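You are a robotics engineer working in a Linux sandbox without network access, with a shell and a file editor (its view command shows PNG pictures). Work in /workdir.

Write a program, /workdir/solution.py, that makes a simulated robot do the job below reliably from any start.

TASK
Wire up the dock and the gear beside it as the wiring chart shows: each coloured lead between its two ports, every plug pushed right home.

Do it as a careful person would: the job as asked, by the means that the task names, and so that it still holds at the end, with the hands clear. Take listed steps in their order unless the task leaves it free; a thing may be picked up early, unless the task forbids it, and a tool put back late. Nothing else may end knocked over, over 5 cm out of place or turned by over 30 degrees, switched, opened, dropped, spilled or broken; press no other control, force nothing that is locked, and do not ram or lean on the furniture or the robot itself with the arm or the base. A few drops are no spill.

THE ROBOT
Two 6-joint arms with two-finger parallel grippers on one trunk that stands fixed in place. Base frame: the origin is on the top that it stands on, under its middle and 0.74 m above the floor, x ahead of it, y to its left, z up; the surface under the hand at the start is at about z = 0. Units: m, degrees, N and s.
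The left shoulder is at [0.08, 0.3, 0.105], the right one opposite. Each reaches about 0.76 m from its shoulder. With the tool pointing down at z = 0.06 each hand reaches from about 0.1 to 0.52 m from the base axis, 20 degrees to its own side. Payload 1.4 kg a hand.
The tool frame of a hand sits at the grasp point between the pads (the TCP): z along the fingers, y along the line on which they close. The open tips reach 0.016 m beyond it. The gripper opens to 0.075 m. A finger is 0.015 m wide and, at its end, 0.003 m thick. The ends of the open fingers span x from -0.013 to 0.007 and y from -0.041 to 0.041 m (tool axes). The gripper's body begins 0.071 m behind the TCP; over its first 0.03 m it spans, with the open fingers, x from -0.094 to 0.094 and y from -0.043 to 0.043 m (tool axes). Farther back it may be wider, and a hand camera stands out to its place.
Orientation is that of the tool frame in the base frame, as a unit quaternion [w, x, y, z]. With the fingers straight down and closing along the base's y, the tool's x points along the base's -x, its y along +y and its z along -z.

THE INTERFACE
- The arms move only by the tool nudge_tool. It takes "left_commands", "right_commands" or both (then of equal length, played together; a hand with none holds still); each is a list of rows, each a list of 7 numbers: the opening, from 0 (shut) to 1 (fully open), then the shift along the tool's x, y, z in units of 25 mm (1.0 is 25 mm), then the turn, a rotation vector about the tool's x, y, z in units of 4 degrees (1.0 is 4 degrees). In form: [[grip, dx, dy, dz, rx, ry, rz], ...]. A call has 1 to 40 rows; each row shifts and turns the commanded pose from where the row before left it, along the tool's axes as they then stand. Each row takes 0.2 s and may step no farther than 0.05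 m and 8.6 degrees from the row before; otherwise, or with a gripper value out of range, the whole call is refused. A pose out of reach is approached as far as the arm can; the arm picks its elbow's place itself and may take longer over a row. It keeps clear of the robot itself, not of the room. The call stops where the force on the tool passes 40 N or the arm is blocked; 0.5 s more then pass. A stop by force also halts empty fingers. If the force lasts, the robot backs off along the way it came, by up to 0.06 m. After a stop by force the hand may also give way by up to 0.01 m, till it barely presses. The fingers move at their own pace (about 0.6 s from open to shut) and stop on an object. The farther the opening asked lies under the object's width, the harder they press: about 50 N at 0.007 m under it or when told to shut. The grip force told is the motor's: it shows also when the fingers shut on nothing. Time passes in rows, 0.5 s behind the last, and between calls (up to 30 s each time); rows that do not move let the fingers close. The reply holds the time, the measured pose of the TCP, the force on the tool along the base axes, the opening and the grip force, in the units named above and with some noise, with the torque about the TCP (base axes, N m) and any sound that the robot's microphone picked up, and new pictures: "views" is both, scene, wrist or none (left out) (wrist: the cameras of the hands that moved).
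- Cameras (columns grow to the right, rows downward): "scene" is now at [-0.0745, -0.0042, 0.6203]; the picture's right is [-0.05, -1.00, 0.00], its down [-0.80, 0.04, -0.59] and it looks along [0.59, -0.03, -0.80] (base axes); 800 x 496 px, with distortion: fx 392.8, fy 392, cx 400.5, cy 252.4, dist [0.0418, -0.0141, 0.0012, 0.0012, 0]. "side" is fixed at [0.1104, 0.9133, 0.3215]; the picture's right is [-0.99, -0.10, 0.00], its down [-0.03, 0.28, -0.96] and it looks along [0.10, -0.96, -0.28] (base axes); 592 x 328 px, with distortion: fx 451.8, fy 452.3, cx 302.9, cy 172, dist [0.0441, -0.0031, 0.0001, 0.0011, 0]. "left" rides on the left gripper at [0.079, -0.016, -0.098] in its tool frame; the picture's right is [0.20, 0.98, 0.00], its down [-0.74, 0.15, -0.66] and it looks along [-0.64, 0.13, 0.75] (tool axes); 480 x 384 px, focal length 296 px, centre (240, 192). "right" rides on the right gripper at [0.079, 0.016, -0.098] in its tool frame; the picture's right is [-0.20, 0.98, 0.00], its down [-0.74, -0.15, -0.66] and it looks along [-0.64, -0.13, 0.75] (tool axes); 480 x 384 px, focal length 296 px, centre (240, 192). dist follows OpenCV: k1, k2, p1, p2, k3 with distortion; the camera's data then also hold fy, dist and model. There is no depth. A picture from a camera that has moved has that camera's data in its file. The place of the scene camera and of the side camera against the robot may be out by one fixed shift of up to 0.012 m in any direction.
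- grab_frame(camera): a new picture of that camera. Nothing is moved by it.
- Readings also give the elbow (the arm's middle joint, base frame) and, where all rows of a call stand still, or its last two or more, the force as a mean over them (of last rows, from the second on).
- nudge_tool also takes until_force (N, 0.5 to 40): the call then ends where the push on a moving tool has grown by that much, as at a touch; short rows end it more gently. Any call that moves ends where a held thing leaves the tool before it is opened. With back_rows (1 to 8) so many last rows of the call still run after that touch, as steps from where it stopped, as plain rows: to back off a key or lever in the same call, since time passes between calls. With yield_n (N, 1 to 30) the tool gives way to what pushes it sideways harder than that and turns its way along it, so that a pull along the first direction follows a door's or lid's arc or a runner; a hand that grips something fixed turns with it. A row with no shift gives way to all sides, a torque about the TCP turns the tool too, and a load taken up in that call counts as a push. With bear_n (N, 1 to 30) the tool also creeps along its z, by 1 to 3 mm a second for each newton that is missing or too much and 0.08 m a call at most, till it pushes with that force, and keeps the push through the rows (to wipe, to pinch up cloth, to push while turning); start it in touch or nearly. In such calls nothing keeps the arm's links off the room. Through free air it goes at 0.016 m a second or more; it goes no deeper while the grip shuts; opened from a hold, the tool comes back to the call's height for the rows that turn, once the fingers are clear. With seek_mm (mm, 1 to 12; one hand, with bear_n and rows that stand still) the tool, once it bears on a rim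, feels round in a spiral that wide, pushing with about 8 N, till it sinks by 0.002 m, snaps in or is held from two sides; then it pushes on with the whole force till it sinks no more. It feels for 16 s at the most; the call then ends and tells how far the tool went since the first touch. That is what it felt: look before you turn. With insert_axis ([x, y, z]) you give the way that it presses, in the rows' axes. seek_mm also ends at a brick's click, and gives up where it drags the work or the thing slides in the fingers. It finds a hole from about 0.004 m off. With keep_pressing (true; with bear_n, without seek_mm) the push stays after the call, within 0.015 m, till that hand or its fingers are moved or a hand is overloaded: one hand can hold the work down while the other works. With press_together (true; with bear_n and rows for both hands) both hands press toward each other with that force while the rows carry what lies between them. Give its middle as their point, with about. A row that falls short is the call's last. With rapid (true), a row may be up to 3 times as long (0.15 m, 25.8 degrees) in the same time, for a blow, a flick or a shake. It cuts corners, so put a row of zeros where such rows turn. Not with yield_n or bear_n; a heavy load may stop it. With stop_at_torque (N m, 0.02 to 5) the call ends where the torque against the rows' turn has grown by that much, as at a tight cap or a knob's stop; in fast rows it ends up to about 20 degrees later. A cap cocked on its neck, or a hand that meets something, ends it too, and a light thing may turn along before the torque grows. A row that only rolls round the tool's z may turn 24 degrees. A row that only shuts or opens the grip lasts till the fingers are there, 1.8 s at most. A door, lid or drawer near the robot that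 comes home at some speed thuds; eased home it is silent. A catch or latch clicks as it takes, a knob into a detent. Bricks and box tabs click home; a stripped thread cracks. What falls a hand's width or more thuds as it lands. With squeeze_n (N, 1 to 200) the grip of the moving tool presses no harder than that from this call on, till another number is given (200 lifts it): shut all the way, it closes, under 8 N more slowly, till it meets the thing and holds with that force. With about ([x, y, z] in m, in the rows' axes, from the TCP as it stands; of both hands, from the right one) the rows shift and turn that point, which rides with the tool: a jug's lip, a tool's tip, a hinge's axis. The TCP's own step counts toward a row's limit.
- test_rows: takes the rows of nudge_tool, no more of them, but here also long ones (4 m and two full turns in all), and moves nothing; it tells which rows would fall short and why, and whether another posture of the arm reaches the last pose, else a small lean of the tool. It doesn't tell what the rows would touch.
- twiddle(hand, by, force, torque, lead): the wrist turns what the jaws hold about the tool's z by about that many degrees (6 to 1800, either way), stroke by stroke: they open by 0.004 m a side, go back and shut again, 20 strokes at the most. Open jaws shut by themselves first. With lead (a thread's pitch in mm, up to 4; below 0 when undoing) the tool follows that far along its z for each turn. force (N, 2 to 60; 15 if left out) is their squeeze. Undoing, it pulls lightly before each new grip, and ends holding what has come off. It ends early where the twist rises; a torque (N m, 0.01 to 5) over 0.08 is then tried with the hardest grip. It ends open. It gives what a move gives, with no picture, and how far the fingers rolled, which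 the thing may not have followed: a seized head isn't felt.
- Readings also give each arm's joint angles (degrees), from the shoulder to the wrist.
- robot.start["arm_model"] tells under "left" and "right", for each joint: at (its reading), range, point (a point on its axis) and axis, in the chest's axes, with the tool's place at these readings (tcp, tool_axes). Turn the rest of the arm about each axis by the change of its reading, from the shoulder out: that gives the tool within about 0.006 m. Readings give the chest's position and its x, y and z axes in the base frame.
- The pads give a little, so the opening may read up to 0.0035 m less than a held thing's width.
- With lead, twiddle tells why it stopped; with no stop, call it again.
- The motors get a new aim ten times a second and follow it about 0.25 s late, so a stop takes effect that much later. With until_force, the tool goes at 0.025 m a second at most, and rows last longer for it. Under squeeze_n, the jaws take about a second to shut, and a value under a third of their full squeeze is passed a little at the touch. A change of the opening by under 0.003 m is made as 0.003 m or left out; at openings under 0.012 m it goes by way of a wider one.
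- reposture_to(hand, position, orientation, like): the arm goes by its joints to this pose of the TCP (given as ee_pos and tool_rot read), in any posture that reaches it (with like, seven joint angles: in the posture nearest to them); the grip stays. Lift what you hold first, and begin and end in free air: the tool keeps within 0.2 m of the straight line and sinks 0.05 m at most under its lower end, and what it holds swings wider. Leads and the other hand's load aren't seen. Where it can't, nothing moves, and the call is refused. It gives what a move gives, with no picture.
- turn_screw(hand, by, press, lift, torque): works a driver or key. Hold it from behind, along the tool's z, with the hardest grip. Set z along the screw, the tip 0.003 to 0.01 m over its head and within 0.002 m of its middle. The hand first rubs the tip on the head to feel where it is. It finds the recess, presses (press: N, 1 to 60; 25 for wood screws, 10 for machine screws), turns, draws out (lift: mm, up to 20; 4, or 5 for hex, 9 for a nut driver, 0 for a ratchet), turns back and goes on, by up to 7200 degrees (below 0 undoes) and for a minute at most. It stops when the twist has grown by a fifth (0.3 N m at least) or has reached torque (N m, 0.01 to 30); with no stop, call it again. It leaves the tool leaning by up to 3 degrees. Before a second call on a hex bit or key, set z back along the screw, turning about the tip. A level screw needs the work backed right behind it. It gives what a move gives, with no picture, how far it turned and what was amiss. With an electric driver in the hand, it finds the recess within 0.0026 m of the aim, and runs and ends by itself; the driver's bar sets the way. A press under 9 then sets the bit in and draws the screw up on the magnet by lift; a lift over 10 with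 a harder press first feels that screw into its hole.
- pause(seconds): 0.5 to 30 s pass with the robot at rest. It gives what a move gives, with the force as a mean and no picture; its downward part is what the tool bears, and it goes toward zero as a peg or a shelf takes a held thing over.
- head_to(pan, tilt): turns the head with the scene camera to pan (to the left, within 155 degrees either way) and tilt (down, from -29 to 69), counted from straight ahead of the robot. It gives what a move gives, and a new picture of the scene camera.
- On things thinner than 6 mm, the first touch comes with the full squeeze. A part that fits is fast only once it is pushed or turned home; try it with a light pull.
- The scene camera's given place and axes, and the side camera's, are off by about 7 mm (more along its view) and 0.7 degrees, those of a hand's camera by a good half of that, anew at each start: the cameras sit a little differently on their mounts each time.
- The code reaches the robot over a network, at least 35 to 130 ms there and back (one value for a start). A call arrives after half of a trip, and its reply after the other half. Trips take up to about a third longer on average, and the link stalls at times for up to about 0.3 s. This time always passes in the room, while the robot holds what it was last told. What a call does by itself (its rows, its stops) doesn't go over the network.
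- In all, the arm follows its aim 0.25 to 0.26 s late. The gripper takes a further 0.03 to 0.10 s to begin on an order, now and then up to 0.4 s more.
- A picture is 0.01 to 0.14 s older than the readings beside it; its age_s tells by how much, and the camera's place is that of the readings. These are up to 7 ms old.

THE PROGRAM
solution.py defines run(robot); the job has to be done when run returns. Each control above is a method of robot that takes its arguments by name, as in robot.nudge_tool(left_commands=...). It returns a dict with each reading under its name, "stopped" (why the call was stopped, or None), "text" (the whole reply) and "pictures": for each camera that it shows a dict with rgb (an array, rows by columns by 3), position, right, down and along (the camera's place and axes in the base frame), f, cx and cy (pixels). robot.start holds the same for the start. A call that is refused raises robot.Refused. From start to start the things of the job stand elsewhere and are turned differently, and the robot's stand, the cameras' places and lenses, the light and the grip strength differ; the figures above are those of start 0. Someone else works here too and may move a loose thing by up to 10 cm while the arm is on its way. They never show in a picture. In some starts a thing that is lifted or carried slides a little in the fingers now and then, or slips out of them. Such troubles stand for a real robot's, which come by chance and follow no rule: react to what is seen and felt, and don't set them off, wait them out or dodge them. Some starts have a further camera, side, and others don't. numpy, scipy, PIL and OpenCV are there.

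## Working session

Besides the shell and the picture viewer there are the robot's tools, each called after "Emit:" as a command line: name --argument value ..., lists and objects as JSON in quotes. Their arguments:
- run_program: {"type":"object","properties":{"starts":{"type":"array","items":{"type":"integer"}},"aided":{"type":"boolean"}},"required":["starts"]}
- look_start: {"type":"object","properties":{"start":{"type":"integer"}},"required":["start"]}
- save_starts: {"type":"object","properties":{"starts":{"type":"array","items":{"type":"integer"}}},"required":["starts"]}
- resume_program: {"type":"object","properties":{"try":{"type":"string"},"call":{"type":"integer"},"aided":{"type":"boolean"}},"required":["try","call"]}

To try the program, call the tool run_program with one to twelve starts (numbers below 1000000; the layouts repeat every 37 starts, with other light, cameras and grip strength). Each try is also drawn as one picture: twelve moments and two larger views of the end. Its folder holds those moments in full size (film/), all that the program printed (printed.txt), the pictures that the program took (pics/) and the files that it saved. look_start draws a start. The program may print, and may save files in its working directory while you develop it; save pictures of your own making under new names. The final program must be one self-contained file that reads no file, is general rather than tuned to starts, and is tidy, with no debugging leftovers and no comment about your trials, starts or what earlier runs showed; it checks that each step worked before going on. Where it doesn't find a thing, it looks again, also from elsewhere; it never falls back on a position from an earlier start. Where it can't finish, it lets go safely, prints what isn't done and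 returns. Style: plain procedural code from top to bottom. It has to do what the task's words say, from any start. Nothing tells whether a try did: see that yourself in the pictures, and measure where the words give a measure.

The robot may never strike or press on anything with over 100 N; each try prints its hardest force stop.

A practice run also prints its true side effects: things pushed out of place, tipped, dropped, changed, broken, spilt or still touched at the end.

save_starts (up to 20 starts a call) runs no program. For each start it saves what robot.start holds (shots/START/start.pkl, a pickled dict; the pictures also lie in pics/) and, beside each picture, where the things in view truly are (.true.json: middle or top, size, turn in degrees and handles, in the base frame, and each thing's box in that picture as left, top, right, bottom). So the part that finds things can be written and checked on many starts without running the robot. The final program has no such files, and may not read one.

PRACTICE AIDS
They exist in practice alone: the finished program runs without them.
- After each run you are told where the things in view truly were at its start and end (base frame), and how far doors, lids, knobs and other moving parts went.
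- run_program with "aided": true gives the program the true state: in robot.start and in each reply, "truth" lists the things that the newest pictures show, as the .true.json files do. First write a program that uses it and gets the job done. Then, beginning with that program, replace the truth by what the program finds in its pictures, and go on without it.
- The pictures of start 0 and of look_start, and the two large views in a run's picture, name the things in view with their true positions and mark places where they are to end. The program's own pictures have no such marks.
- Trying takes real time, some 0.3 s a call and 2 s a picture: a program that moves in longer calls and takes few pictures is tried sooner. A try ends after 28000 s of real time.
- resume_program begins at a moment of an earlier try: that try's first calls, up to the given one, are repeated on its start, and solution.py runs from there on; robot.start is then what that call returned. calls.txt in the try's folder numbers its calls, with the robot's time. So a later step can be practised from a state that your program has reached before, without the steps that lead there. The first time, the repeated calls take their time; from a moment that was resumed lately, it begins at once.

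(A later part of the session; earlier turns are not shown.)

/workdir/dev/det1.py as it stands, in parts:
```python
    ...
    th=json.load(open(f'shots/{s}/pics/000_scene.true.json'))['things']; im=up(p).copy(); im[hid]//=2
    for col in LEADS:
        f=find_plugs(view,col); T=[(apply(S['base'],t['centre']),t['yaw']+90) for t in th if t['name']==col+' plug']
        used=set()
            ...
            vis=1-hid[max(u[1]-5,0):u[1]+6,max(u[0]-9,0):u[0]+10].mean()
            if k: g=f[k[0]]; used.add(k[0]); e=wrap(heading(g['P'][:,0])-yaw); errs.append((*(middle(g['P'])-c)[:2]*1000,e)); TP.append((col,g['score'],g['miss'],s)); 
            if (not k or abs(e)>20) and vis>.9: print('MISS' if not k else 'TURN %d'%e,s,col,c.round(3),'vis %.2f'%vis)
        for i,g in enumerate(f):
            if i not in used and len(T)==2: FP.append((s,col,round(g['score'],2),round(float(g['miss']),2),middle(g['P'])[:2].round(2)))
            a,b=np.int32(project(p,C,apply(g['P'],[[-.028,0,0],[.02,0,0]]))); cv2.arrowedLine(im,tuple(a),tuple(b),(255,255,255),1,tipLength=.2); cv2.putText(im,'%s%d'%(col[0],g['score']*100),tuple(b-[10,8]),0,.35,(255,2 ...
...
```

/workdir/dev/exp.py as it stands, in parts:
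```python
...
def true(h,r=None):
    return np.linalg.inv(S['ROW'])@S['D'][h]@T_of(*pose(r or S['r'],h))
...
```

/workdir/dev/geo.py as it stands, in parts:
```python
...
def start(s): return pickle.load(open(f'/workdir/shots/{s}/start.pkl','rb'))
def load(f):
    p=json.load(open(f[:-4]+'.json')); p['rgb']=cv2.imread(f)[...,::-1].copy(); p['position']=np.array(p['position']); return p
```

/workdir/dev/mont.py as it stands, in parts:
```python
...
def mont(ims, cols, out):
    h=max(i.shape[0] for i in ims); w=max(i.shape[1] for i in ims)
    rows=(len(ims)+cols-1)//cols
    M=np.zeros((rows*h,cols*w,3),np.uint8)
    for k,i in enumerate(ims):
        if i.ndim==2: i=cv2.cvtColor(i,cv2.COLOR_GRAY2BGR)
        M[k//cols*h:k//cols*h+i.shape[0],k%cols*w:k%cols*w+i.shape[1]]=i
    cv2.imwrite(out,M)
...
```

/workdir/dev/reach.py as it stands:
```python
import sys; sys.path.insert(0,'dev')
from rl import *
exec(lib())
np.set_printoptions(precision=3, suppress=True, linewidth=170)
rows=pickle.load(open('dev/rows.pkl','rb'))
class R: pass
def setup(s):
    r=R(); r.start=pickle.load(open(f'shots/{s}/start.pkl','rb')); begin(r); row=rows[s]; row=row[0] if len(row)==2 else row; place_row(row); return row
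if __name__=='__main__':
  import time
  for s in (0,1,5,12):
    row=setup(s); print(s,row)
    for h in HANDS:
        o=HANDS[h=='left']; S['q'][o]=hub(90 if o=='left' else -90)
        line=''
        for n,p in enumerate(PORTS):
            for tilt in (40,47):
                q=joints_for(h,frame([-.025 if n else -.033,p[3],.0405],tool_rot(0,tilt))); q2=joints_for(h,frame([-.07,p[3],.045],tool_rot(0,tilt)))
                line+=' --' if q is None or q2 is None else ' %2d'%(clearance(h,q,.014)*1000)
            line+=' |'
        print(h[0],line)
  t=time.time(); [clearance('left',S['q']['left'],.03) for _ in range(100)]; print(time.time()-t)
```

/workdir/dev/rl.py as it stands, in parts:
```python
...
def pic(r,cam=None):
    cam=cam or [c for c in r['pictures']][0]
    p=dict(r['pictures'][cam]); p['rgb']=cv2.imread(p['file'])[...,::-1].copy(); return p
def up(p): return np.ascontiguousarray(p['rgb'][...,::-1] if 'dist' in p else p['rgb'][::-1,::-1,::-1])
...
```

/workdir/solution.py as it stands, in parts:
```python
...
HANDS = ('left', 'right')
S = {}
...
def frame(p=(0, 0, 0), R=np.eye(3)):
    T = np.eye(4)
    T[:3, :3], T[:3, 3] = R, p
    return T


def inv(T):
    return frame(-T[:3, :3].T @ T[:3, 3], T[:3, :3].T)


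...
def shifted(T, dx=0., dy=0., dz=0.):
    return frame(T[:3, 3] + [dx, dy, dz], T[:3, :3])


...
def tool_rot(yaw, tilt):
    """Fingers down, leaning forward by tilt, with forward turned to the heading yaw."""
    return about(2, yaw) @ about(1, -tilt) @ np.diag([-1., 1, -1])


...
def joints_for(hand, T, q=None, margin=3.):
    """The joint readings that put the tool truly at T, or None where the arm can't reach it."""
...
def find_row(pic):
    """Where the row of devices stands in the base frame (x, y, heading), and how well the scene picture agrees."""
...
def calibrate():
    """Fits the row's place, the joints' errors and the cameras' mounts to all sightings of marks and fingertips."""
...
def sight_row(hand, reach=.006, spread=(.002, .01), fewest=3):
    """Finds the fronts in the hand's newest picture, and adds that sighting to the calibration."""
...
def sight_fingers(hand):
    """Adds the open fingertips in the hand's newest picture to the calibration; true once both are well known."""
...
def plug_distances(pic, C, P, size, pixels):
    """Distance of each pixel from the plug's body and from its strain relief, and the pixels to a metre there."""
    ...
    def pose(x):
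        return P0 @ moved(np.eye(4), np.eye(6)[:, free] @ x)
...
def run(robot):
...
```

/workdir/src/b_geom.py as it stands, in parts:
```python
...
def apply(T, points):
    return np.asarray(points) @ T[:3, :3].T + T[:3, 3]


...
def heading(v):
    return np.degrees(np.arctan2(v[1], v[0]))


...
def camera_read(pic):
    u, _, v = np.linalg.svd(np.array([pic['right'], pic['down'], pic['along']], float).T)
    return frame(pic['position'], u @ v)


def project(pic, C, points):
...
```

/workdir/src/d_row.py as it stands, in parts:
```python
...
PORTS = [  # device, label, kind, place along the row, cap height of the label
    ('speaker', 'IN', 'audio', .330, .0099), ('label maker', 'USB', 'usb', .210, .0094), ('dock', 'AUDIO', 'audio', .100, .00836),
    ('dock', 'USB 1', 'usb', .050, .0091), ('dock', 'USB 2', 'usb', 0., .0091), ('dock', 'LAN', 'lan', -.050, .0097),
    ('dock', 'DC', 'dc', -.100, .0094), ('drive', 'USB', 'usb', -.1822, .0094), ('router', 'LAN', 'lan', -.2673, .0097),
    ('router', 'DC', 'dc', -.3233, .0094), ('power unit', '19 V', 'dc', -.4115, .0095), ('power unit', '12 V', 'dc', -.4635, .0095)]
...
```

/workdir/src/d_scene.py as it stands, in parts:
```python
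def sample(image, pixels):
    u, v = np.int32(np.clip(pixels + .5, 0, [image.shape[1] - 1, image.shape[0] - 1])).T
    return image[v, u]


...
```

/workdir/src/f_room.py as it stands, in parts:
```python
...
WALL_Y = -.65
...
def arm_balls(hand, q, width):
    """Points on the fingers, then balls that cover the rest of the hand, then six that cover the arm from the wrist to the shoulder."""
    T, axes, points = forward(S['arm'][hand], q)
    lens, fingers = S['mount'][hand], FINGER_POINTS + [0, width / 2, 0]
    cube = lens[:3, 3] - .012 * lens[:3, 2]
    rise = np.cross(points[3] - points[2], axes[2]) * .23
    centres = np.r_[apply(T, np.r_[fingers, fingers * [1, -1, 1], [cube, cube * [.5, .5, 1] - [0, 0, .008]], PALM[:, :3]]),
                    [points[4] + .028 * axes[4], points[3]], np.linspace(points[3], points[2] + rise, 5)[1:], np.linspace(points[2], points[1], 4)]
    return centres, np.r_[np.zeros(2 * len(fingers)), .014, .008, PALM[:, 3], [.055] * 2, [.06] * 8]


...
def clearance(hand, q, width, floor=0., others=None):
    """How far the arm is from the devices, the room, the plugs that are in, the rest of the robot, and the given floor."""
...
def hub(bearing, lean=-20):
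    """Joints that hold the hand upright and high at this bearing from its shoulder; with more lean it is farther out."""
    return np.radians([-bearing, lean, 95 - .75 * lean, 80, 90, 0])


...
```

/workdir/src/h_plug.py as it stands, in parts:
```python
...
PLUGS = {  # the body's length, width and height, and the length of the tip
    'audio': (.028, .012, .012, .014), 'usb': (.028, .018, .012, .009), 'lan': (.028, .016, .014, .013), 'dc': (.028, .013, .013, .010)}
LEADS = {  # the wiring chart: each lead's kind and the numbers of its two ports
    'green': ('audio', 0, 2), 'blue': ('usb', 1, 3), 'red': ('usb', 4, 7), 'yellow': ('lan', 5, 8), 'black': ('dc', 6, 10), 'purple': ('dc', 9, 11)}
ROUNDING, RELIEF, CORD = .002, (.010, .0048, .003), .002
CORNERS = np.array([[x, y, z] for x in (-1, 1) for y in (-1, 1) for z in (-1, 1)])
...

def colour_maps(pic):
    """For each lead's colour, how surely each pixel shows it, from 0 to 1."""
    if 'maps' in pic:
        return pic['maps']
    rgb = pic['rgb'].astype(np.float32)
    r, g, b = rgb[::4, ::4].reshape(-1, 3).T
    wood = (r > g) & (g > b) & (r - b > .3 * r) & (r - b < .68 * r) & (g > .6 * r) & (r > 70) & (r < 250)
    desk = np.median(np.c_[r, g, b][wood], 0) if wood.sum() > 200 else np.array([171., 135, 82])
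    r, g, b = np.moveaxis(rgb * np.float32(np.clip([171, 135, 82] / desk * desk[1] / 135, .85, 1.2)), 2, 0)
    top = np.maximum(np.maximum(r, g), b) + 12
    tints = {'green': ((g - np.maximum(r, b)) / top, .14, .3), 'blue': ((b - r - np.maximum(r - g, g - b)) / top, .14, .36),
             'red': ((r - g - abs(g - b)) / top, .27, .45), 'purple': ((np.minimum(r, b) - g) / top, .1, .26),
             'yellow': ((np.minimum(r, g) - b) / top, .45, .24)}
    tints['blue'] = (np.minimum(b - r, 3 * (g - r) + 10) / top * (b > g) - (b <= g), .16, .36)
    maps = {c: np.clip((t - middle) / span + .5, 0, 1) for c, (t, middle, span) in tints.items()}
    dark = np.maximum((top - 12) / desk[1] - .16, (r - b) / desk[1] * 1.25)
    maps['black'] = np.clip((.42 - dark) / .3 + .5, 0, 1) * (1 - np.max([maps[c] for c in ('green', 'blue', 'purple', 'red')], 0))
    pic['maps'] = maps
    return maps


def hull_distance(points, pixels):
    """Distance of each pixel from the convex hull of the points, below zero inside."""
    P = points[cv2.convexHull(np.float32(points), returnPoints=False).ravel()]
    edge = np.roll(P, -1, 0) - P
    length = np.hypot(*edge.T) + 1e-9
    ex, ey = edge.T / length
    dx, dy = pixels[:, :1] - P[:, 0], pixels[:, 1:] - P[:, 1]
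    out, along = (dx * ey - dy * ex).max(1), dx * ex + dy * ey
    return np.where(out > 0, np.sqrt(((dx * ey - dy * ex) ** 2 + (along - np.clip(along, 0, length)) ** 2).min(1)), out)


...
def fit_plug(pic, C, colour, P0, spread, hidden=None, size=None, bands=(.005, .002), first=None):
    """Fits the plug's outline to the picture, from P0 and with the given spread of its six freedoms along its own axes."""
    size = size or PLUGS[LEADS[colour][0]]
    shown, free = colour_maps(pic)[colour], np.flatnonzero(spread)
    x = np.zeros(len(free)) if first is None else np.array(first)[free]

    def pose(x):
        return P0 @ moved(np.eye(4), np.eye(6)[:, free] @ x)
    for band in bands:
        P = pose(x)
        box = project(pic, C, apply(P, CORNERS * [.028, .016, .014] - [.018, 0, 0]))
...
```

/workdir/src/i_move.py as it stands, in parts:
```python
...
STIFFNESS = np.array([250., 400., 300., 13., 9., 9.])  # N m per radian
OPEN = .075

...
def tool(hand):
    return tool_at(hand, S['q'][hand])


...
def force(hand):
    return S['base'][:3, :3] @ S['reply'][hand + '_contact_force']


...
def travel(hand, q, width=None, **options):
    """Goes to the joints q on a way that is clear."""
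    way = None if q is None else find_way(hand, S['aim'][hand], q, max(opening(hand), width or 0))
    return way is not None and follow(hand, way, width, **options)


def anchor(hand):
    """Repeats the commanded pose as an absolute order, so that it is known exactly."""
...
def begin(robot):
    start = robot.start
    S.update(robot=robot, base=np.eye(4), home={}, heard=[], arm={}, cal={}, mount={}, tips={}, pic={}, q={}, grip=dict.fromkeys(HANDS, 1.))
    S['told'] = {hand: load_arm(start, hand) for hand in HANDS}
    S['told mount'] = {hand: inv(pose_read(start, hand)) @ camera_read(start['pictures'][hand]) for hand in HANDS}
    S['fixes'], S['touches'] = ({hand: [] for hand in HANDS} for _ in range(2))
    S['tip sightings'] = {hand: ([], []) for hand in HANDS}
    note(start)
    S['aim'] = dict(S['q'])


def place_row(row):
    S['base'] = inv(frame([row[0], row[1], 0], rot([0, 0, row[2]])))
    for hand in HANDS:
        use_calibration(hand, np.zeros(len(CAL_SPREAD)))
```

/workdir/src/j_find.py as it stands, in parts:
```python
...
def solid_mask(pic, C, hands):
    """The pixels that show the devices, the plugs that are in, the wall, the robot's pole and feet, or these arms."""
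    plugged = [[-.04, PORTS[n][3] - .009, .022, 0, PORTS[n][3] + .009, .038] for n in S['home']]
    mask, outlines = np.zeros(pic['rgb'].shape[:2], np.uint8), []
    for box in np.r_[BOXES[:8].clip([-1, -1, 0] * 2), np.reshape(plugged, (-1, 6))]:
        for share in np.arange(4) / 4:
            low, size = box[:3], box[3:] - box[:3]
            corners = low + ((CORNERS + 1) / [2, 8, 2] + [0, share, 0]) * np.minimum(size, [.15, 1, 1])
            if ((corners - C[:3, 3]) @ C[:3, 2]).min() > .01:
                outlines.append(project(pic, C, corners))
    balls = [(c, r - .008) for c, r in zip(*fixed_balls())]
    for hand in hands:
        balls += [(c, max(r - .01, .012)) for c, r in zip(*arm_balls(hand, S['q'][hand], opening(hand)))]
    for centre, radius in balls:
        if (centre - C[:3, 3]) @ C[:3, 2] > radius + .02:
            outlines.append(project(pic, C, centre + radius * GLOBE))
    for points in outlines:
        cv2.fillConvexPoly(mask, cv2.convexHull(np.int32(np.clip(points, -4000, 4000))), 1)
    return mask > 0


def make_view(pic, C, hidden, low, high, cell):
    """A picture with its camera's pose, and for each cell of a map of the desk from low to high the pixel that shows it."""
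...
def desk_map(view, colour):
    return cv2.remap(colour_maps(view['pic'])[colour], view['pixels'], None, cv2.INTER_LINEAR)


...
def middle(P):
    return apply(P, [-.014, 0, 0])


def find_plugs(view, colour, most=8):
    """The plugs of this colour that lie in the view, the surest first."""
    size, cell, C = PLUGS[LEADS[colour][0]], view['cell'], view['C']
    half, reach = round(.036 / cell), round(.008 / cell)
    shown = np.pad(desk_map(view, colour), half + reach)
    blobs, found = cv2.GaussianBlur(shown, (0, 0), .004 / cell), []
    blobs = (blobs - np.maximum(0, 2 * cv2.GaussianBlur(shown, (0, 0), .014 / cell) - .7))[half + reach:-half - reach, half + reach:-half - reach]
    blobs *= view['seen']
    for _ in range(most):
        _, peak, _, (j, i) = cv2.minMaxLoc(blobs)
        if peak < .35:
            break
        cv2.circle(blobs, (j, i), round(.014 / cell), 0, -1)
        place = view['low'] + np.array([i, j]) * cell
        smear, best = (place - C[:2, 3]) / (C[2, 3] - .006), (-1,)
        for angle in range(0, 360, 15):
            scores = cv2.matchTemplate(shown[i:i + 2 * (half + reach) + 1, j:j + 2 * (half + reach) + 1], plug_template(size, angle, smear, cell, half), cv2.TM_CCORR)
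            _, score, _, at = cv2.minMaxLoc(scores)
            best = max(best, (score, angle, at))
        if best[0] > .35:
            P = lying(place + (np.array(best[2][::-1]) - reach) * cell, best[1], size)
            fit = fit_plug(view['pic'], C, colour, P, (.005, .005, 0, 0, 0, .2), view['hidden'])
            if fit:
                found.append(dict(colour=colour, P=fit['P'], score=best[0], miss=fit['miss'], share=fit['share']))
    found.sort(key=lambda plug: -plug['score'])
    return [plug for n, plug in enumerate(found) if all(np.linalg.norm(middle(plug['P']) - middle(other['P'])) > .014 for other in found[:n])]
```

View /workdir/v/a.png

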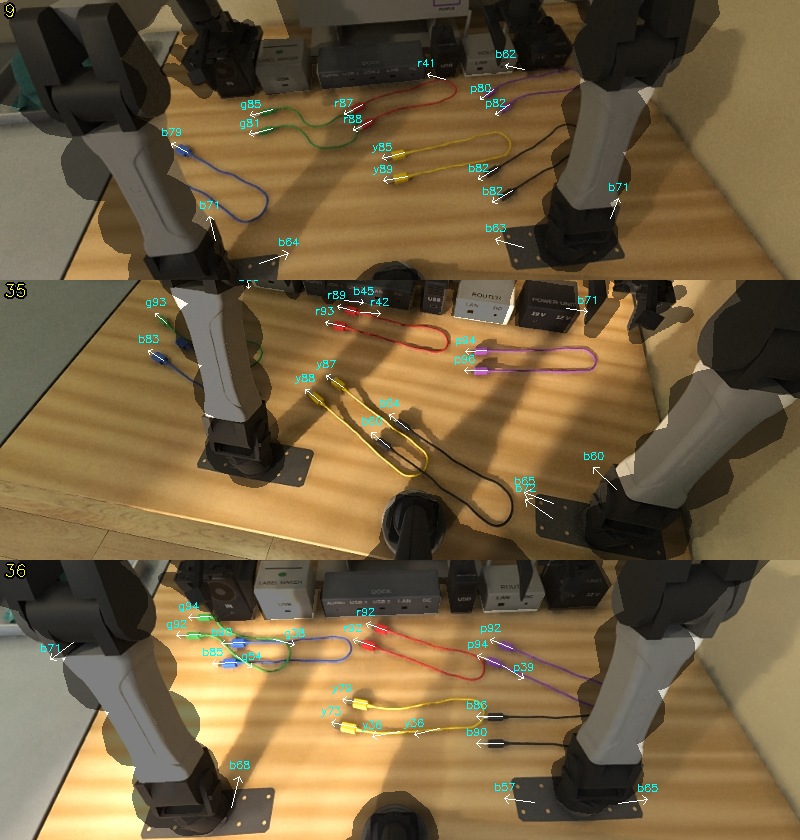

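```bash
cd /workdir; python3 - <<'E'
s=open('src/j_find.py').read()
s=s.replace("""    for centre, radius in balls:
""","""    for side in (-.3, .3):
        plate = apply(S['base'], CORNERS * [.045, .11, 0] + [.06, side, 0])
        if ((plate - C[:3, 3]) @ C[:3, 2]).min() > .01:
            outlines.append(project(pic, C, plate))
    for centre, radius in balls:
""")
s=s.replace('''def find_plugs(''','''def trace_cord(view, colour, P, steps=12):
    """Points along the cord from the plug on, 8 mm apart, and how clearly a thin line of its colour shows at each."""
    shown, at, angle, points, marks = colour_maps(view['pic'])[colour], apply(P, [-.038, 0, 0])[:2], np.radians(heading(-P[:, 0])), [], []
    for _ in range(steps):
        angles = angle + np.radians(np.arange(-40, 41, 5))
        ways = np.c_[np.cos(angles), np.sin(angles)]
        spots = at + ways[:, None, None] * np.array([.004, .008, .012, .016])[:, None, None] + (ways @ [[0, 1], [-1, 0]])[:, None, None] * np.c_[[0, -.007, .007]]
        pixels = project(view['pic'], view['C'], np.insert(spots, 2, .003, axis=3))
        seen = cv2.remap(shown, np.float32(pixels)[None], None, cv2.INTER_LINEAR).reshape(len(angles), 4, 3).mean(1)
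        ridge = seen[:, 0] - .5 * seen[:, 1:].mean(1) - .5 * seen[:, 1:].max(1)
        best = np.argmax(ridge - .25 * (angles - angle) ** 2)
        at, angle = at + .008 * ways[best], angles[best]
        points.append(at)
        marks.append(ridge[best])
    return np.array(points), np.array(marks)


def find_plugs(''')
s=s.replace("""                found.append(dict(colour=colour, P=fit['P'], score=best[0], miss=fit['miss'], share=fit['share']))""",
"""                cord, marks = trace_cord(view, colour, fit['P'])
                found.append(dict(colour=colour, P=fit['P'], score=best[0], miss=fit['miss'], share=fit['share'], cord=cord, marks=marks))""")
open('src/j_find.py','w').write(s)
s=open('dev/det1.py').read()
s=s.replace("TP.append((col,g['score'],g['miss'],s))","TP.append((col,g['score'],g['miss'],g['marks'][:6].mean(),g['share'],s))")
s=s.replace("FP.append((s,col,round(g['score'],2),round(float(g['miss']),2),middle(g['P'])[:2].round(2)))","FP.append((col,g['score'],g['miss'],g['marks'][:6].mean(),g['share'],s,middle(g['P'])[:2].round(2)))")
a=s.index("for col in LEADS:\n    a=")
s=s[:a]+'''Q=lambda x: x[1]-1.5*x[2]+.4*min(x[3],.6)
for x in sorted(TP,key=Q)[:14]: print('T',x[0],np.round(x[1:6],2),'%.2f'%Q(x))
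print(len(FP))
for x in sorted(FP,key=Q)[::-1][:14]: print('F',x[0],np.round(x[1:6],2),'%.2f'%Q(x),x[6])
if len(starts)<9: mont(ims,1 if len(ims)<4 else 2,'v/a.png')
'''
open('dev/det1.py','w').write(s)
E
python3 dev/det1.py
```

```text
MISS 17 black [-0.21  -0.336  0.007] vis 1.00
MISS 35 blue [-0.269  0.344  0.006] vis 1.00
MISS 36 green [-0.024  0.42   0.006] vis 1.00
329 [-0.385  0.491 -1.037] [[ 6.474  6.565  1.529]
 [15.351 14.472  4.369]
 [19.77  19.959 12.029]] 1.4385004043579102
T black [ 0.41  0.3   0.    0.38 26.  ] -0.04
T black [ 0.55  0.23  0.    0.6  22.  ] 0.21
T blue [0.53 0.2  0.   0.2  0.  ] 0.23
T blue [ 0.59  0.18  0.    0.42 28.  ] 0.33
T black [ 0.56  0.22  0.3   0.94 15.  ] 0.35
T black [ 0.69  0.23  0.    0.55 12.  ] 0.35
T black [ 0.6   0.2   0.14  0.94 35.  ] 0.35
T blue [ 0.71  0.21  0.    0.93 27.  ] 0.40
T blue [ 0.71  0.2   0.    0.17 29.  ] 0.41
T black [ 0.66  0.16  0.1   0.94 15.  ] 0.45
T black [ 0.64  0.18  0.19  0.64 22.  ] 0.45
T black [ 0.64  0.19  0.29  0.94 35.  ] 0.47
T blue [ 0.77  0.2   0.    0.87 28.  ] 0.47
T yellow [ 0.61  0.18  0.36  0.94 30.  ] 0.48
216
F green [ 0.92  0.15  0.71  0.93 36.  ] 0.93 [-0.04  0.4 ]
F green [ 0.94  0.17  0.68  0.83 36.  ] 0.93 [0.01 0.39]
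F green [ 0.93  0.17  0.58  0.88 35.  ] 0.92 [-0.16  0.42]
F black [ 0.86  0.14  0.67  0.95 17.  ] 0.90 [-0.21 -0.31]
F blue [ 0.84  0.16  0.35  0.91 35.  ] 0.74 [-0.26  0.37]
F black [ 0.71  0.1   0.22  0.45 25.  ] 0.65 [ 0.03 -0.54]
F black [0.67 0.19 0.55 0.8  7.  ] 0.60 [0.07 0.59]
F black [ 0.7   0.13  0.22  0.17 31.  ] 0.60 [-0.4   0.34]
F black [ 0.76  0.17  0.2   0.47 26.  ] 0.59 [0.04 0.51]
F black [0.71 0.19 0.35 0.46 9.  ] 0.57 [-0.38 -0.41]
F black [ 0.78  0.21  0.25  0.6  12.  ] 0.55 [-0.09 -0.45]
F black [ 0.77  0.21  0.23  0.42 34.  ] 0.55 [-0.07  0.63]
F black [ 0.71  0.25  0.53  0.59 18.  ] 0.54 [0.07 0.58]
F black [0.68 0.17 0.23 0.26 5.  ] 0.52 [-0.31  0.26]
```

```bash
cd /workdir; python3 - <<'E'
s=open('src/h_plug.py').read()
a=s.index("def colour_maps"); b=s.index("def hull_distance")
s=s[:a]+'''def colour_maps(pic):
    """For each lead's colour, how surely each pixel shows it, from 0 to 1. The desk's wood sets the white balance."""
    if 'maps' not in pic:
        rgb = pic['rgb'].astype(np.float32)
        r, g, b = rgb[::4, ::4].reshape(-1, 3).T
        wood = (r > g) & (g > b) & (r - b > .3 * r) & (r - b < .68 * r) & (g > .6 * r) & (r > 70) & (r < 250)
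        desk = np.median(np.c_[r, g, b][wood], 0) if wood.sum() > 200 else WOOD
        r, g, b = np.moveaxis(rgb * np.float32(np.clip(WOOD / desk * desk[1] / WOOD[1], .85, 1.2)), 2, 0)
        top = np.maximum(np.maximum(r, g), b) + 12
        tints = {'green': ((g - np.maximum(r, b)) / top, .14, .3), 'blue': (np.minimum(b - r, 3 * (g - r) + 10) / top - (b <= g), .16, .36),
                 'red': ((r - g - abs(g - b)) / top, .27, .45), 'yellow': ((np.minimum(r, g) - b) / top, .45, .24),
                 'purple': ((np.minimum(r, b) - g) / top, .1, .26)}
        maps = pic['maps'] = {colour: np.clip((tint - half) / span + .5, 0, 1) for colour, (tint, half, span) in tints.items()}
        around = np.maximum(cv2.morphologyEx(cv2.blur(top, (3, 3)), cv2.MORPH_CLOSE, np.ones((17, 17) if 'dist' in pic else (51, 51))), .6 * desk[0])
        maps['black'] = np.clip((.58 - top / around) / .4 + .5, 0, 1) * np.clip((.47 - (r - b) / top) / .12, 0, 1) * (1 - np.max(list(maps.values()), 0))
    return pic['maps']


'''+s[b:]
a=s.index("LEADS = {"); b=s.index("ROUNDING")
s=s[:a]+"COLOURS = ('green', 'blue', 'red', 'yellow', 'black', 'purple')\nWOOD = np.array([171., 135, 82])\n"+s[b:]
s=s.replace("ROUNDING, RELIEF, CORD = .002, (.010, .0048, .003), .002","ROUNDING, RELIEF = .002, (.010, .0048, .003)")
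s=s.replace("size = size or PLUGS[LEADS[colour][0]]","size = size or plug_size(colour)")
s=s.replace("def colour_maps(pic):",'''def plug_size(colour):
    return PLUGS[PORTS[S['wiring'][colour][0]][2]]


def colour_maps(pic):''')
open('src/h_plug.py','w').write(s)
s=open('src/j_find.py').read()
s=s.replace("PLUGS[LEADS[colour][0]]","plug_size(colour)")
s+='''

def read_chart(pic, C):
    """The two ports of each colour, from the twelve wires that leave the chart's drawing of the devices; None if they aren't all seen."""
    ys = np.arange(.18, -.28, -.001)
    for z in sorted(np.arange(.175, .235, .003), key=lambda z: abs(z - .2)):
        pixels = project(pic, C, np.c_[np.full(len(ys), .19 + .3 * (z - .1)), ys, np.full(len(ys), z)])
        shown = np.array([sample(colour_maps(pic)[colour], pixels) for colour in COLOURS])
        labels = np.where(shown.max(0) > .6, shown.argmax(0), -1)
        runs = np.split(labels, np.flatnonzero(np.diff(labels)) + 1)
        wires = [COLOURS[run[0]] for run in runs[1:-1] if run[0] >= 0 and 3 <= len(run) <= 16]
        wiring = {colour: [n for n, wire in enumerate(wires) if wire == colour] for colour in COLOURS}
        if all(len(ports) == 2 for ports in wiring.values()) and all(PORTS[a][2] == PORTS[b][2] for a, b in wiring.values()):
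            return wiring
    return None
'''
open('src/j_find.py','w').write(s)
s=open('dev/reach.py').read()
s=s.replace("begin(r); row","begin(r); S['wiring']=WIRING; row").replace("class R: pass","class R: pass\nWIRING={'green':[0,2],'blue':[1,3],'red':[4,7],'yellow':[5,8],'black':[6,10],'purple':[9,11]}; LEADS=COLOURS")
open('dev/reach.py','w').write(s)
E
python3 dev/det1.py; cat > /tmp/x.py <<'E'
import sys; sys.path.insert(0,'dev')
from reach import *
for s in range(37):
    setup(s); p=S['pic']['scene']; w=read_chart(p,S['base']@camera_read(p)); print(s,'ok' if w==WIRING else w,S['reply']['head pan, tilt'],end='; ')
E
python3 /tmp/x.py
```

```text
TURN -170 1 black [-0.113 -0.364  0.007] vis 1.00
TURN -170 4 black [-0.211 -0.164  0.007] vis 1.00
TURN -171 6 black [-0.253 -0.261  0.007] vis 1.00
TURN -176 9 black [-0.325 -0.218  0.007] vis 1.00
TURN -174 9 black [-0.275 -0.204  0.007] vis 1.00
TURN -176 11 black [-0.188 -0.226  0.007] vis 1.00
MISS 17 black [-0.21  -0.336  0.007] vis 1.00
TURN -172 18 black [-0.3   -0.212  0.007] vis 1.00
TURN -175 25 black [-0.324 -0.133  0.007] vis 1.00
TURN 163 27 black [-0.108 -0.157  0.007] vis 1.00
TURN 178 27 black [-0.056 -0.164  0.007] vis 1.00
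TURN -169 28 black [-0.044 -0.165  0.007] vis 1.00
TURN -176 29 black [-0.234 -0.241  0.007] vis 1.00
TURN -170 30 black [-0.242 -0.15   0.007] vis 1.00
MISS 35 blue [-0.269  0.344  0.006] vis 1.00
MISS 36 green [-0.024  0.42   0.006] vis 1.00
327 [-0.435  0.417 -1.127] [[  6.474   6.608   1.758]
 [ 15.31   14.6     5.914]
 [ 19.518  19.961 173.178]] 1.4620285034179688
T black [ 0.37  0.3   0.    0.95 27.  ] -0.08
T black [ 0.39  0.3   0.    0.95 27.  ] -0.06
T black [ 0.5   0.31 -0.    0.87 14.  ] 0.03
T black [ 0.52  0.29  0.    0.94 24.  ] 0.09
T black [ 0.52  0.28  0.    0.96 28.  ] 0.10
T black [ 0.43  0.26  0.13  0.94 15.  ] 0.10
T black [ 0.52  0.28 -0.    0.96 29.  ] 0.10
T black [ 0.52  0.28  0.    0.95 24.  ] 0.10
T black [0.53 0.28 0.   0.93 6.  ] 0.12
T black [0.55 0.28 0.   0.95 3.  ] 0.14
T black [0.52 0.25 0.   0.94 4.  ] 0.14
T black [ 0.55  0.27  0.    0.96 32.  ] 0.14
T black [ 0.55  0.27 -0.    0.96 29.  ] 0.14
T black [0.55 0.27 0.   0.92 9.  ] 0.15
183
F green [ 0.92  0.15  0.71  0.93 36.  ] 0.93 [-0.04  0.4 ]
F green [ 0.94  0.17  0.68  0.83 36.  ] 0.93 [0.01 0.39]
F green [ 0.93  0.17  0.58  0.88 35.  ] 0.92 [-0.16  0.42]
F blue [ 0.84  0.16  0.35  0.91 35.  ] 0.74 [-0.26  0.37]
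F black [ 0.73  0.18  0.44  0.37 32.  ] 0.64 [-0.08  0.42]
F black [ 0.66  0.21  0.92  0.5  13.  ] 0.58 [0.07 0.59]
F black [ 0.73  0.13  0.09  0.16 35.  ] 0.57 [ 0.07 -0.55]
F black [ 0.58  0.18  0.92  0.47 10.  ] 0.55 [-0.03  0.42]
F black [ 0.64  0.17  0.36  0.33 18.  ] 0.52 [ 0.01 -0.39]
F black [0.65 0.1  0.04 0.23 3.  ] 0.51 [0.05 0.5 ]
F black [0.65 0.12 0.07 0.26 3.  ] 0.50 [0.04 0.49]
F black [ 0.51  0.08  0.25  0.16 22.  ] 0.49 [ 0.   -0.18]
F black [ 0.72  0.19  0.11  0.47 28.  ] 0.49 [-0.04  0.42]
F black [ 0.71  0.17  0.04  0.36 34.  ] 0.48 [-0.07  0.63]
0 ok [-2.8, 53.5]; 1 ok [-9.2, 52.3]; 2 ok [-1.7, 53.2]; 3 ok [-8.2, 57.5]; 4 ok [-6.2, 57.6]; 5 ok [4.7, 54.8]; 6 ok [8.9, 53.3]; 7 None [-20.2, 58.8]; 8 None [-22.6, 56.5]; 9 None [-6.0, 52.0]; 10 ok [3.3, 56.2]; 11 ok [-2.7, 57.1]; 12 ok [-29.7, 56.8]; 13 None [22.0, 54.1]; 14 None [-23.5, 56.5]; 15 ok [-5.8, 53.7]; 16 None [14.0, 62.1]; 17 ok [-8.9, 56.8]; 18 None [-19.6, 61.8]; 19 ok [6.5, 50.2]; 20 None [-18.2, 55.2]; 21 None [-15.8, 49.0]; 22 ok [-28.7, 62.1]; 23 ok [-2.2, 57.4]; 24 ok [-6.5, 60.9]; 25 None [11.4, 55.2]; 26 None [-12.0, 52.1]; 27 None [-17.4, 52.3]; 28 None [22.8, 58.4]; 29 None [19.2, 62.6]; 30 None [-14.9, 60.0]; 31 None [-4.3, 49.7]; 32 None [15.9, 52.2]; 33 None [-24.4, 53.3]; 34 ok [5.1, 46.4]; 35 None [11.0, 58.7]; 36 ok [-2.8, 56.8]; 
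```

```bash
cd /workdir; rm -f v/a.png; cat > /tmp/x.py <<'E'
import sys,json; sys.path.insert(0,'dev')
from reach import *
ims=[]
for s in (27,9,15,35,14,22):
    setup(s); p=S['pic']['scene']; t=[t for t in json.load(open(f'shots/{s}/pics/000_scene.true.json'))['things'] if t['name']=='black plug'][0]
    u,v=np.int32(project(p,camera_read(p),t['centre'])[0]); sl=np.s_[v-28:v+28,u-35:u+45]
    ims.append(lab(cv2.resize(up(p)[sl],None,fx=3,fy=3,interpolation=cv2.INTER_NEAREST),s)); ims.append(cv2.resize(np.uint8(255*colour_maps(p)['black'][sl]),None,fx=3,fy=3,interpolation=cv2.INTER_NEAREST))
    c=p['rgb'][v-9:v+9,u-6:u+6].sum(2); k=np.unravel_index(cv2.blur(np.float32(c),(3,3)).argmin(),c.shape); print(s,[tuple(map(int,x)) for x in p['rgb'][v-9+k[0]-6:v-9+k[0]+3,u-6+k[1]]])
mont(ims,4,'v/a.png')
E
python3 /tmp/x.py
```

```text
27 [(96, 71, 44), (88, 68, 45), (54, 41, 25), (37, 29, 19), (37, 32, 27), (37, 32, 28), (31, 26, 20), (33, 25, 15), (67, 54, 36)]
9 [(101, 74, 41), (99, 75, 43), (94, 75, 48), (71, 57, 36), (40, 29, 17), (35, 26, 18), (39, 32, 25), (34, 30, 23), (38, 32, 26)]
15 [(103, 75, 38), (101, 72, 37), (100, 73, 38), (99, 76, 46), (64, 47, 28), (51, 40, 30), (52, 44, 38), (51, 45, 40), (51, 45, 40)]
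35 [(91, 68, 38), (90, 69, 42), (79, 62, 39), (34, 20, 2), (45, 33, 17), (44, 33, 19), (28, 18, 6), (46, 36, 28), (63, 53, 46)]
14 [(143, 100, 56), (146, 104, 59), (145, 104, 59), (142, 103, 61), (130, 96, 59), (86, 60, 31), (49, 31, 10), (45, 30, 11), (62, 46, 26)]
22 [(93, 78, 54), (40, 32, 17), (35, 32, 22), (36, 33, 26), (39, 36, 30), (40, 37, 32), (32, 26, 19), (38, 29, 15), (93, 78, 57)]
```

View /workdir/v/a.png

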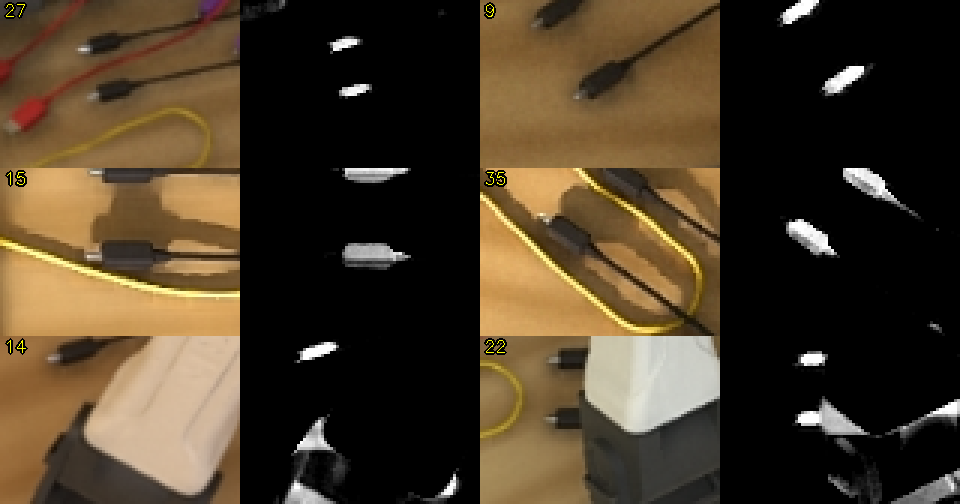

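```bash
cd /workdir; python3 - <<'E'
s=open('src/h_plug.py').read()
a=s.index("        around = np.maximum"); b=s.index("    return pic['maps']")
s=s[:a]+'''        warmth = 2 * r - b
        shade = np.percentile(warmth[::4, ::4].ravel()[wood], 12) if wood.sum() > 200 else 150
        around = cv2.morphologyEx(cv2.blur(warmth, (3, 3)), cv2.MORPH_CLOSE, np.ones((17, 17) if 'dist' in pic else (51, 51)))
        limit = .44 * shade + .22 * np.maximum(around, shade)
        maps['black'] = np.clip((1 - np.maximum(warmth, g) / limit) / .7 + .5, 0, 1) * (1 - np.max(list(maps.values()), 0))
'''+s[b:]
open('src/h_plug.py','w').write(s)
E
python3 dev/det1.py
```

```text
MISS 17 black [-0.21  -0.336  0.007] vis 1.00
MISS 35 blue [-0.269  0.344  0.006] vis 1.00
MISS 36 green [-0.024  0.42   0.006] vis 1.00
329 [-0.402  0.577 -1.054] [[ 6.474  6.696  1.587]
 [15.333 14.64   4.39 ]
 [19.511 19.959 12.029]] 1.3377470970153809
T blue [0.53 0.2  0.   0.2  0.  ] 0.23
T black [ 0.52  0.19  0.    0.49 26.  ] 0.23
T black [ 0.63  0.23  0.    0.66 22.  ] 0.28
T blue [ 0.59  0.18  0.    0.42 28.  ] 0.33
T blue [ 0.71  0.21  0.    0.93 27.  ] 0.40
T blue [ 0.71  0.2   0.    0.17 29.  ] 0.41
T black [ 0.73  0.21  0.    0.63 12.  ] 0.41
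T black [ 0.77  0.2  -0.    0.66 22.  ] 0.46
T blue [ 0.77  0.2   0.    0.87 28.  ] 0.47
T yellow [ 0.61  0.18  0.36  0.94 30.  ] 0.48
T blue [ 0.78  0.18  0.01  0.94 26.  ] 0.51
T blue [ 0.77  0.17  0.    0.95 26.  ] 0.52
T blue [ 0.79  0.2   0.12  0.94 27.  ] 0.53
T blue [ 0.79  0.17  0.    0.93 13.  ] 0.54
204
F green [ 0.92  0.15  0.71  0.93 36.  ] 0.93 [-0.04  0.4 ]
F green [ 0.94  0.17  0.68  0.83 36.  ] 0.93 [0.01 0.39]
F black [ 0.88  0.13  0.83  0.96 17.  ] 0.93 [-0.21 -0.31]
F green [ 0.93  0.17  0.58  0.88 35.  ] 0.92 [-0.16  0.42]
F blue [ 0.84  0.16  0.35  0.91 35.  ] 0.74 [-0.26  0.37]
F black [ 0.71  0.11  0.23  0.23 19.  ] 0.64 [-0.36 -0.56]
F black [0.73 0.16 0.31 0.53 4.  ] 0.61 [-0.37 -0.45]
F black [0.74 0.18 0.33 0.49 9.  ] 0.61 [-0.38 -0.41]
F black [ 0.75  0.18  0.33  0.5  10.  ] 0.61 [-0.37 -0.53]
F black [0.76 0.16 0.19 0.37 3.  ] 0.59 [0.04 0.49]
F black [ 0.71  0.15  0.23  0.2  31.  ] 0.57 [-0.4   0.34]
F black [0.66 0.12 0.22 0.22 0.  ] 0.57 [-0.31  0.22]
F black [ 0.65  0.13  0.26  0.36 17.  ] 0.56 [-0.36  0.39]
F black [ 0.79  0.19  0.13  0.49 26.  ] 0.55 [0.04 0.51]
```

```bash
cd /workdir; python3 - <<'E'
s=open('src/j_find.py').read()
a=s.index("                found.append(dict(colour=colour"); b=s.index("def read_chart")
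s=s[:a]+'''                sure = best[0] - 1.5 * fit['miss'] + .4 * min(marks[:6].mean(), .6) - .5 * max(0, .9 - fit['share'])
                found.append(dict(colour=colour, P=fit['P'], sure=sure, cord=cord, marks=marks, view=view))
    found = sorted([plug for plug in found if plug['sure'] > .35], key=lambda plug: -plug['sure'])
    return [plug for n, plug in enumerate(found) if all(np.linalg.norm(middle(plug['P']) - middle(other['P'])) > .014 for other in found[:n])]


def covered(view, points, colours):
    """How surely each of these places shows a lead of one of the colours."""
    pixels = project(view['pic'], view['C'], points)
    return np.max([sample(colour_maps(view['pic'])[colour], pixels) for colour in colours], 0) * ~sample(view['hidden'], pixels)


def clutter(plug, side=.009):
    """The area, in square millimetres, of cords and other plugs that lie on the plug or where the fingers come down beside it."""
    view, P, size = plug['view'], plug['P'], plug_size(plug['colour'])
    local = np.mgrid[-.032:size[3]:.001, -size[1] / 2 - side:size[1] / 2 + side:.001, 0:1].reshape(3, -1).T
    beside = abs(local[:, 1]) > size[1] / 2
    local[:, 2] = np.where(beside, .003 - size[2] / 2, size[2] / 2)
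    points = apply(P, local[~beside | (local[:, 0] < -.004)])
    body, relief, scale = plug_distances(view['pic'], view['C'], P, size, project(view['pic'], view['C'], points))
    outside = np.minimum(body, relief) > .002 * scale + 1
    others = covered(view, points, [colour for colour in COLOURS if colour not in (plug['colour'], 'black')])
    alike = covered(view, points, [plug['colour'], 'black']) * outside * (abs((points - P[:3, 3]) @ P[:3, 1]) > size[1] / 2)
    return int((np.maximum(others, alike) > .65).sum())


'''+s[b:]
open('src/j_find.py','w').write(s)

s=open('src/f_room.py').read()
s=s.replace('''    """Points on the fingers, then balls that cover the rest of the hand, then six that cover the arm from the wrist to the shoulder."""''',
'''    """Points on the fingers, then balls that cover a held plug, the rest of the hand and the arm down to its shoulder."""''')
s=s.replace("""    centres = np.r_[apply(T, np.r_[fingers, fingers * [1, -1, 1], [cube,""","""    load = apply(S['load'][hand], [[.008, 0, 0], [-.006, 0, 0]]) if hand in S['load'] else np.zeros((2, 3))
    centres = np.r_[apply(T, np.r_[fingers, fingers * [1, -1, 1], load, [cube,""")
s=s.replace("np.zeros(2 * len(fingers)), .014,","np.zeros(2 * len(fingers)), [.007 * (hand in S['load'])] * 2, .014,")
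open('src/f_room.py','w').write(s)
s=open('src/i_move.py').read()
s=s.replace("home={}, heard=[],","home={}, load={}, heard=[],")
open('src/i_move.py','w').write(s)
E
cat > src/k_ready.py <<'E'


# ---------------------------------------------------------------- getting ready: the row, the chart and the hands' errors

def park(hand, variant=0):
    """Folds the arm and swings it out of the scene camera's view as far as the room lets it."""
    side = 1 if hand == 'left' else -1
    for bearing in ((105, 85, 65, 45, 25, 10, 0), (-30, -15, 0), (40, 20, 0))[variant % 3]:
        q = hub(side * bearing)
        if np.abs(q - S['aim'][hand]).max() < .02 or clearance(hand, q, OPEN) > .02 and travel(hand, q, OPEN):
            return True
    return False


def look_round(pan, tilt):
    """A picture from the scene camera, and that camera's pose."""
    pic = note(S['robot'].head_to(pan=float(pan), tilt=float(tilt)))['pictures']['scene']
    return pic, S['base'] @ camera_read(pic)


def row_bearing():
    return heading(apply(inv(S['base']), [0, -.05, 0]))


def locate_row():
    best, score = find_row(S['pic']['scene'])
    for pan, tilt in ((0, 50), (-20, 50), (20, 50), (0, 42)):
        if score > .52:
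            break
        best, score = max((best, score), find_row(look_round(pan, tilt)[0]), key=lambda found: found[1])
    place_row(best)
    return score > .4


def learn_wiring():
    for variant, (turn, tilt) in enumerate(((0, 40), (8, 32), (-8, 45), (0, 25), (15, 40), (-15, 35))):
        for hand in HANDS:
            park(hand, 2 * (variant // 3))
        S['wiring'] = read_chart(*look_round(row_bearing() + turn, tilt))
        if S['wiring']:
            return True
    return False


def survey_row(hand):
    """Calibrates the hand from views of the fronts and of its own fingertips."""
    shoulder = S['arm'][hand]['points'][0, 1]
    centre = np.clip(shoulder - np.sign(shoulder + S['base'][1, 3] * -1) * .05, -.33, .17)
    views = ((-.17, 0, .08, 0, 20), (-.11, .1, .07, 0, 25), (-.11, 0, .07, 30, 28), (-.07, -.05, .055, 0, 40), (-.11, -.1, .07, -25, 25),
             (-.11, -.1, .07, 50, 25), (-.13, .05, .07, -15, 25), (-.12, -.2, .07, 10, 25), (-.12, .15, .07, -10, 25), (-.09, .03, .06, 10, 33))
    known = False
    for x, y, z, yaw, tilt in views:
        q = joints_for(hand, frame([x, centre + y, z], tool_rot(yaw, tilt)))
        if q is not None and clearance(hand, q, OPEN) > .025 and travel(hand, q, OPEN, look=True):
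            known = sight_fingers(hand)
            sight_row(hand, .025, (.012, .06), 5)
        if known and len(S['fixes'][hand]) >= 5:
            break
    return len(S['fixes'][hand]) >= 2


def bare_spots(view, radius):
    """The places of the view's map with nothing but desk within this radius."""
    taken = np.max([desk_map(view, colour) for colour in COLOURS], 0) > .4
    room = cv2.distanceTransform(np.uint8(np.pad(~taken & (view['seen'] > 0), 1)), cv2.DIST_L2, 3)[1:-1, 1:-1] * view['cell']
    return view['low'] + np.argwhere(room > radius) * view['cell']


def touch_desk(hand, view, near):
    """Sets the shut fingertips down on a bare spot near this place, to learn the height of the desk."""
    spots, shoulder = bare_spots(view, .028), S['arm'][hand]['points'][0, :2]
    for spot in spots[np.argsort(np.linalg.norm(spots - near, axis=1))[:3000:150]]:
        T = frame([*spot, .016], tool_rot(heading(spot - shoulder), 0))
        q = joints_for(hand, shifted(T, dz=.025))
        if q is not None and clearance(hand, q, .004) > .015 and travel(hand, q, .004):
            break
    else:
        return
    slide(hand, shifted(T, dz=.01), hold=3)
    free, pressed = force(hand)[2], []
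    for height in np.arange(.008, -.016, -.002):
        if not slide(hand, shifted(T, dz=height), hold=3):
            break
        pressed.append((force(hand)[2] - free, S['q'][hand]))
        if pressed[-1][0] > 11:
            S['touches'][hand].append((S['q'][hand], [0, 0, .016], -pressed[-1][0] * GIVE))
            break
    slide(hand, shifted(T, dz=.04))
    calibrate(hand)


def get_ready():
    if not locate_row():
        return 'the row of devices was not found'
    for hand in HANDS:
        anchor(hand)
    if not learn_wiring():
        return 'the wiring chart could not be read'
    view = desk_view(0)
    for hand in HANDS:
        if not survey_row(hand):
            return f'the {hand} hand does not see the ports'
        shoulder = S['arm'][hand]['points'][0, 1]
        for y in (.08, -.14):
            touch_desk(hand, view, (-.2, np.clip(shoulder + y * (1 if hand == 'left' else -1), -.45, .42)))
        park(hand)
    return None


def desk_view(variant):
    """The desk as the scene camera sees it with the arms out of the way."""
    park('left', variant)
    park('right', variant + variant // 3)
    pic, C = look_round(.6 * row_bearing() + (0, 15, -15, 0)[variant % 4], 60 - 4 * (variant % 2))
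    return make_view(pic, C, solid_mask(pic, C, HANDS), (S['base'][0, 3] + .04, WALL_Y), (.1, .65), .002)
E
sed -i 's/^OPEN = .075/GIVE = .0001  # how far the arm bends, unseen by its motors, in m per N\nOPEN = .075/' src/i_move.py
sed -i "s/    centre = np.clip(shoulder - np.sign(shoulder + S\['base'\]\[1, 3\] \* -1) \* .05, -.33, .17)/    centre = np.clip(shoulder + (-.05 if hand == 'left' else .05), -.33, .17)/" src/k_ready.py
cat > src/x_dbg.py <<'E'


import pickle, glob, time, sys
np.set_printoptions(precision=4, suppress=True, linewidth=170)
LOG = []
OUT = open('dbg.txt', 'w')
def say(*a): print(len(LOG) - 1 + S.get('call0', 0), *a, file=OUT, flush=True)
def slim(o):
    if isinstance(o, dict): return {k: slim(v) for k, v in o.items() if k not in ('rgb', 'maps', 'view', 'robot', 'reply', 'pic')}
    if isinstance(o, (list, tuple)): return type(o)(slim(v) for v in o)
    return o
_note = note
def note(reply):
    r = dict(reply); r['pictures'] = slim(reply['pictures'])
    r['state'] = pickle.dumps(slim({k: v for k, v in S.items() if k not in ('told', 'fixes')})); r['nfix'] = {h: len(f) for h, f in S['fixes'].items()}; r['aim'] = dict(S.get('aim', {})); LOG.append(r)
    for l in reply['text'].split('\n'):
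        k = l.split(':')[0]
        if not (k.startswith(('left_', 'right_', 'chest', 'head', 'time', 'picture')) or 'joints allow' in k or 'so far' in k): say('   >>', l[:300])
    return _note(reply)
def show(h, tag=''):
    T = tool(h); r = S['reply']; R = T[:3, :3]
    say(tag, 'p', (T[:3, 3] * 1000).round(1), 'tilt %.1f roll %.1f yaw %.1f' % tuple(np.degrees([np.arcsin(-R[2, 0]), np.arcsin(R[2, 1]), np.arctan2(-R[0, 1], R[1, 1])])), 'F', r[h + '_contact_force'], 'w', r[h + '_width'], r[h + '_gripper_force'])
def done():
    pickle.dump(dict(log=LOG, S=slim(S)), open('log.pkl', 'wb'))
def restore(robot, run):
    D = pickle.load(open(glob.glob(f'/workdir/runs/{run:03d}_*')[0] + '/log.pkl', 'rb'))
    i = min(range(len(D['log'])), key=lambda i: abs(D['log'][i]['time'] - robot.start['time'])); r = D['log'][i]
    S.update(D['S']); S.update(pickle.loads(r['state'])); S.update(robot=robot, pic={}); S['call0'] = i + S.get('call0', 0)
    S['fixes'] = {h: f[:r['nfix'][h]] for h, f in S['fixes'].items()}
    note(robot.start)
def desc(P):
    R = P[:3, :3]; return '%s yaw %.1f pitch %.1f roll %.1f' % ((P[:3, 3] * 1000).round(1), heading(R[:, 0]), np.degrees(np.arcsin(R[2, 0])), np.degrees(np.arcsin(R[2, 1])))
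def tr(name='plug'):
    return [(t['centre'], t.get('yaw'), t.get('tilt')) for t in S['reply'].get('truth', []) if name in t['name']]
E
cat > src/t1.py <<'E'
_slide=slide
def slide(h,T,**k):
    r=_slide(h,T,**k); show(h,'slide %.1f'%(T[2,3]*1000)); return r
def run(robot):
    begin(robot)
    try:
        say(get_ready(), S['wiring'])
        for h in HANDS: say(h,len(S['fixes'][h]),len(S['touches'][h]),h in S['tips'],'\n',S['cal'][h])
        v=desk_view(0)
    finally: done()
E
./mk t1.py; python3 -c "import ast;ast.parse(open('solution.py').read())"
```

```text
(no output)
```

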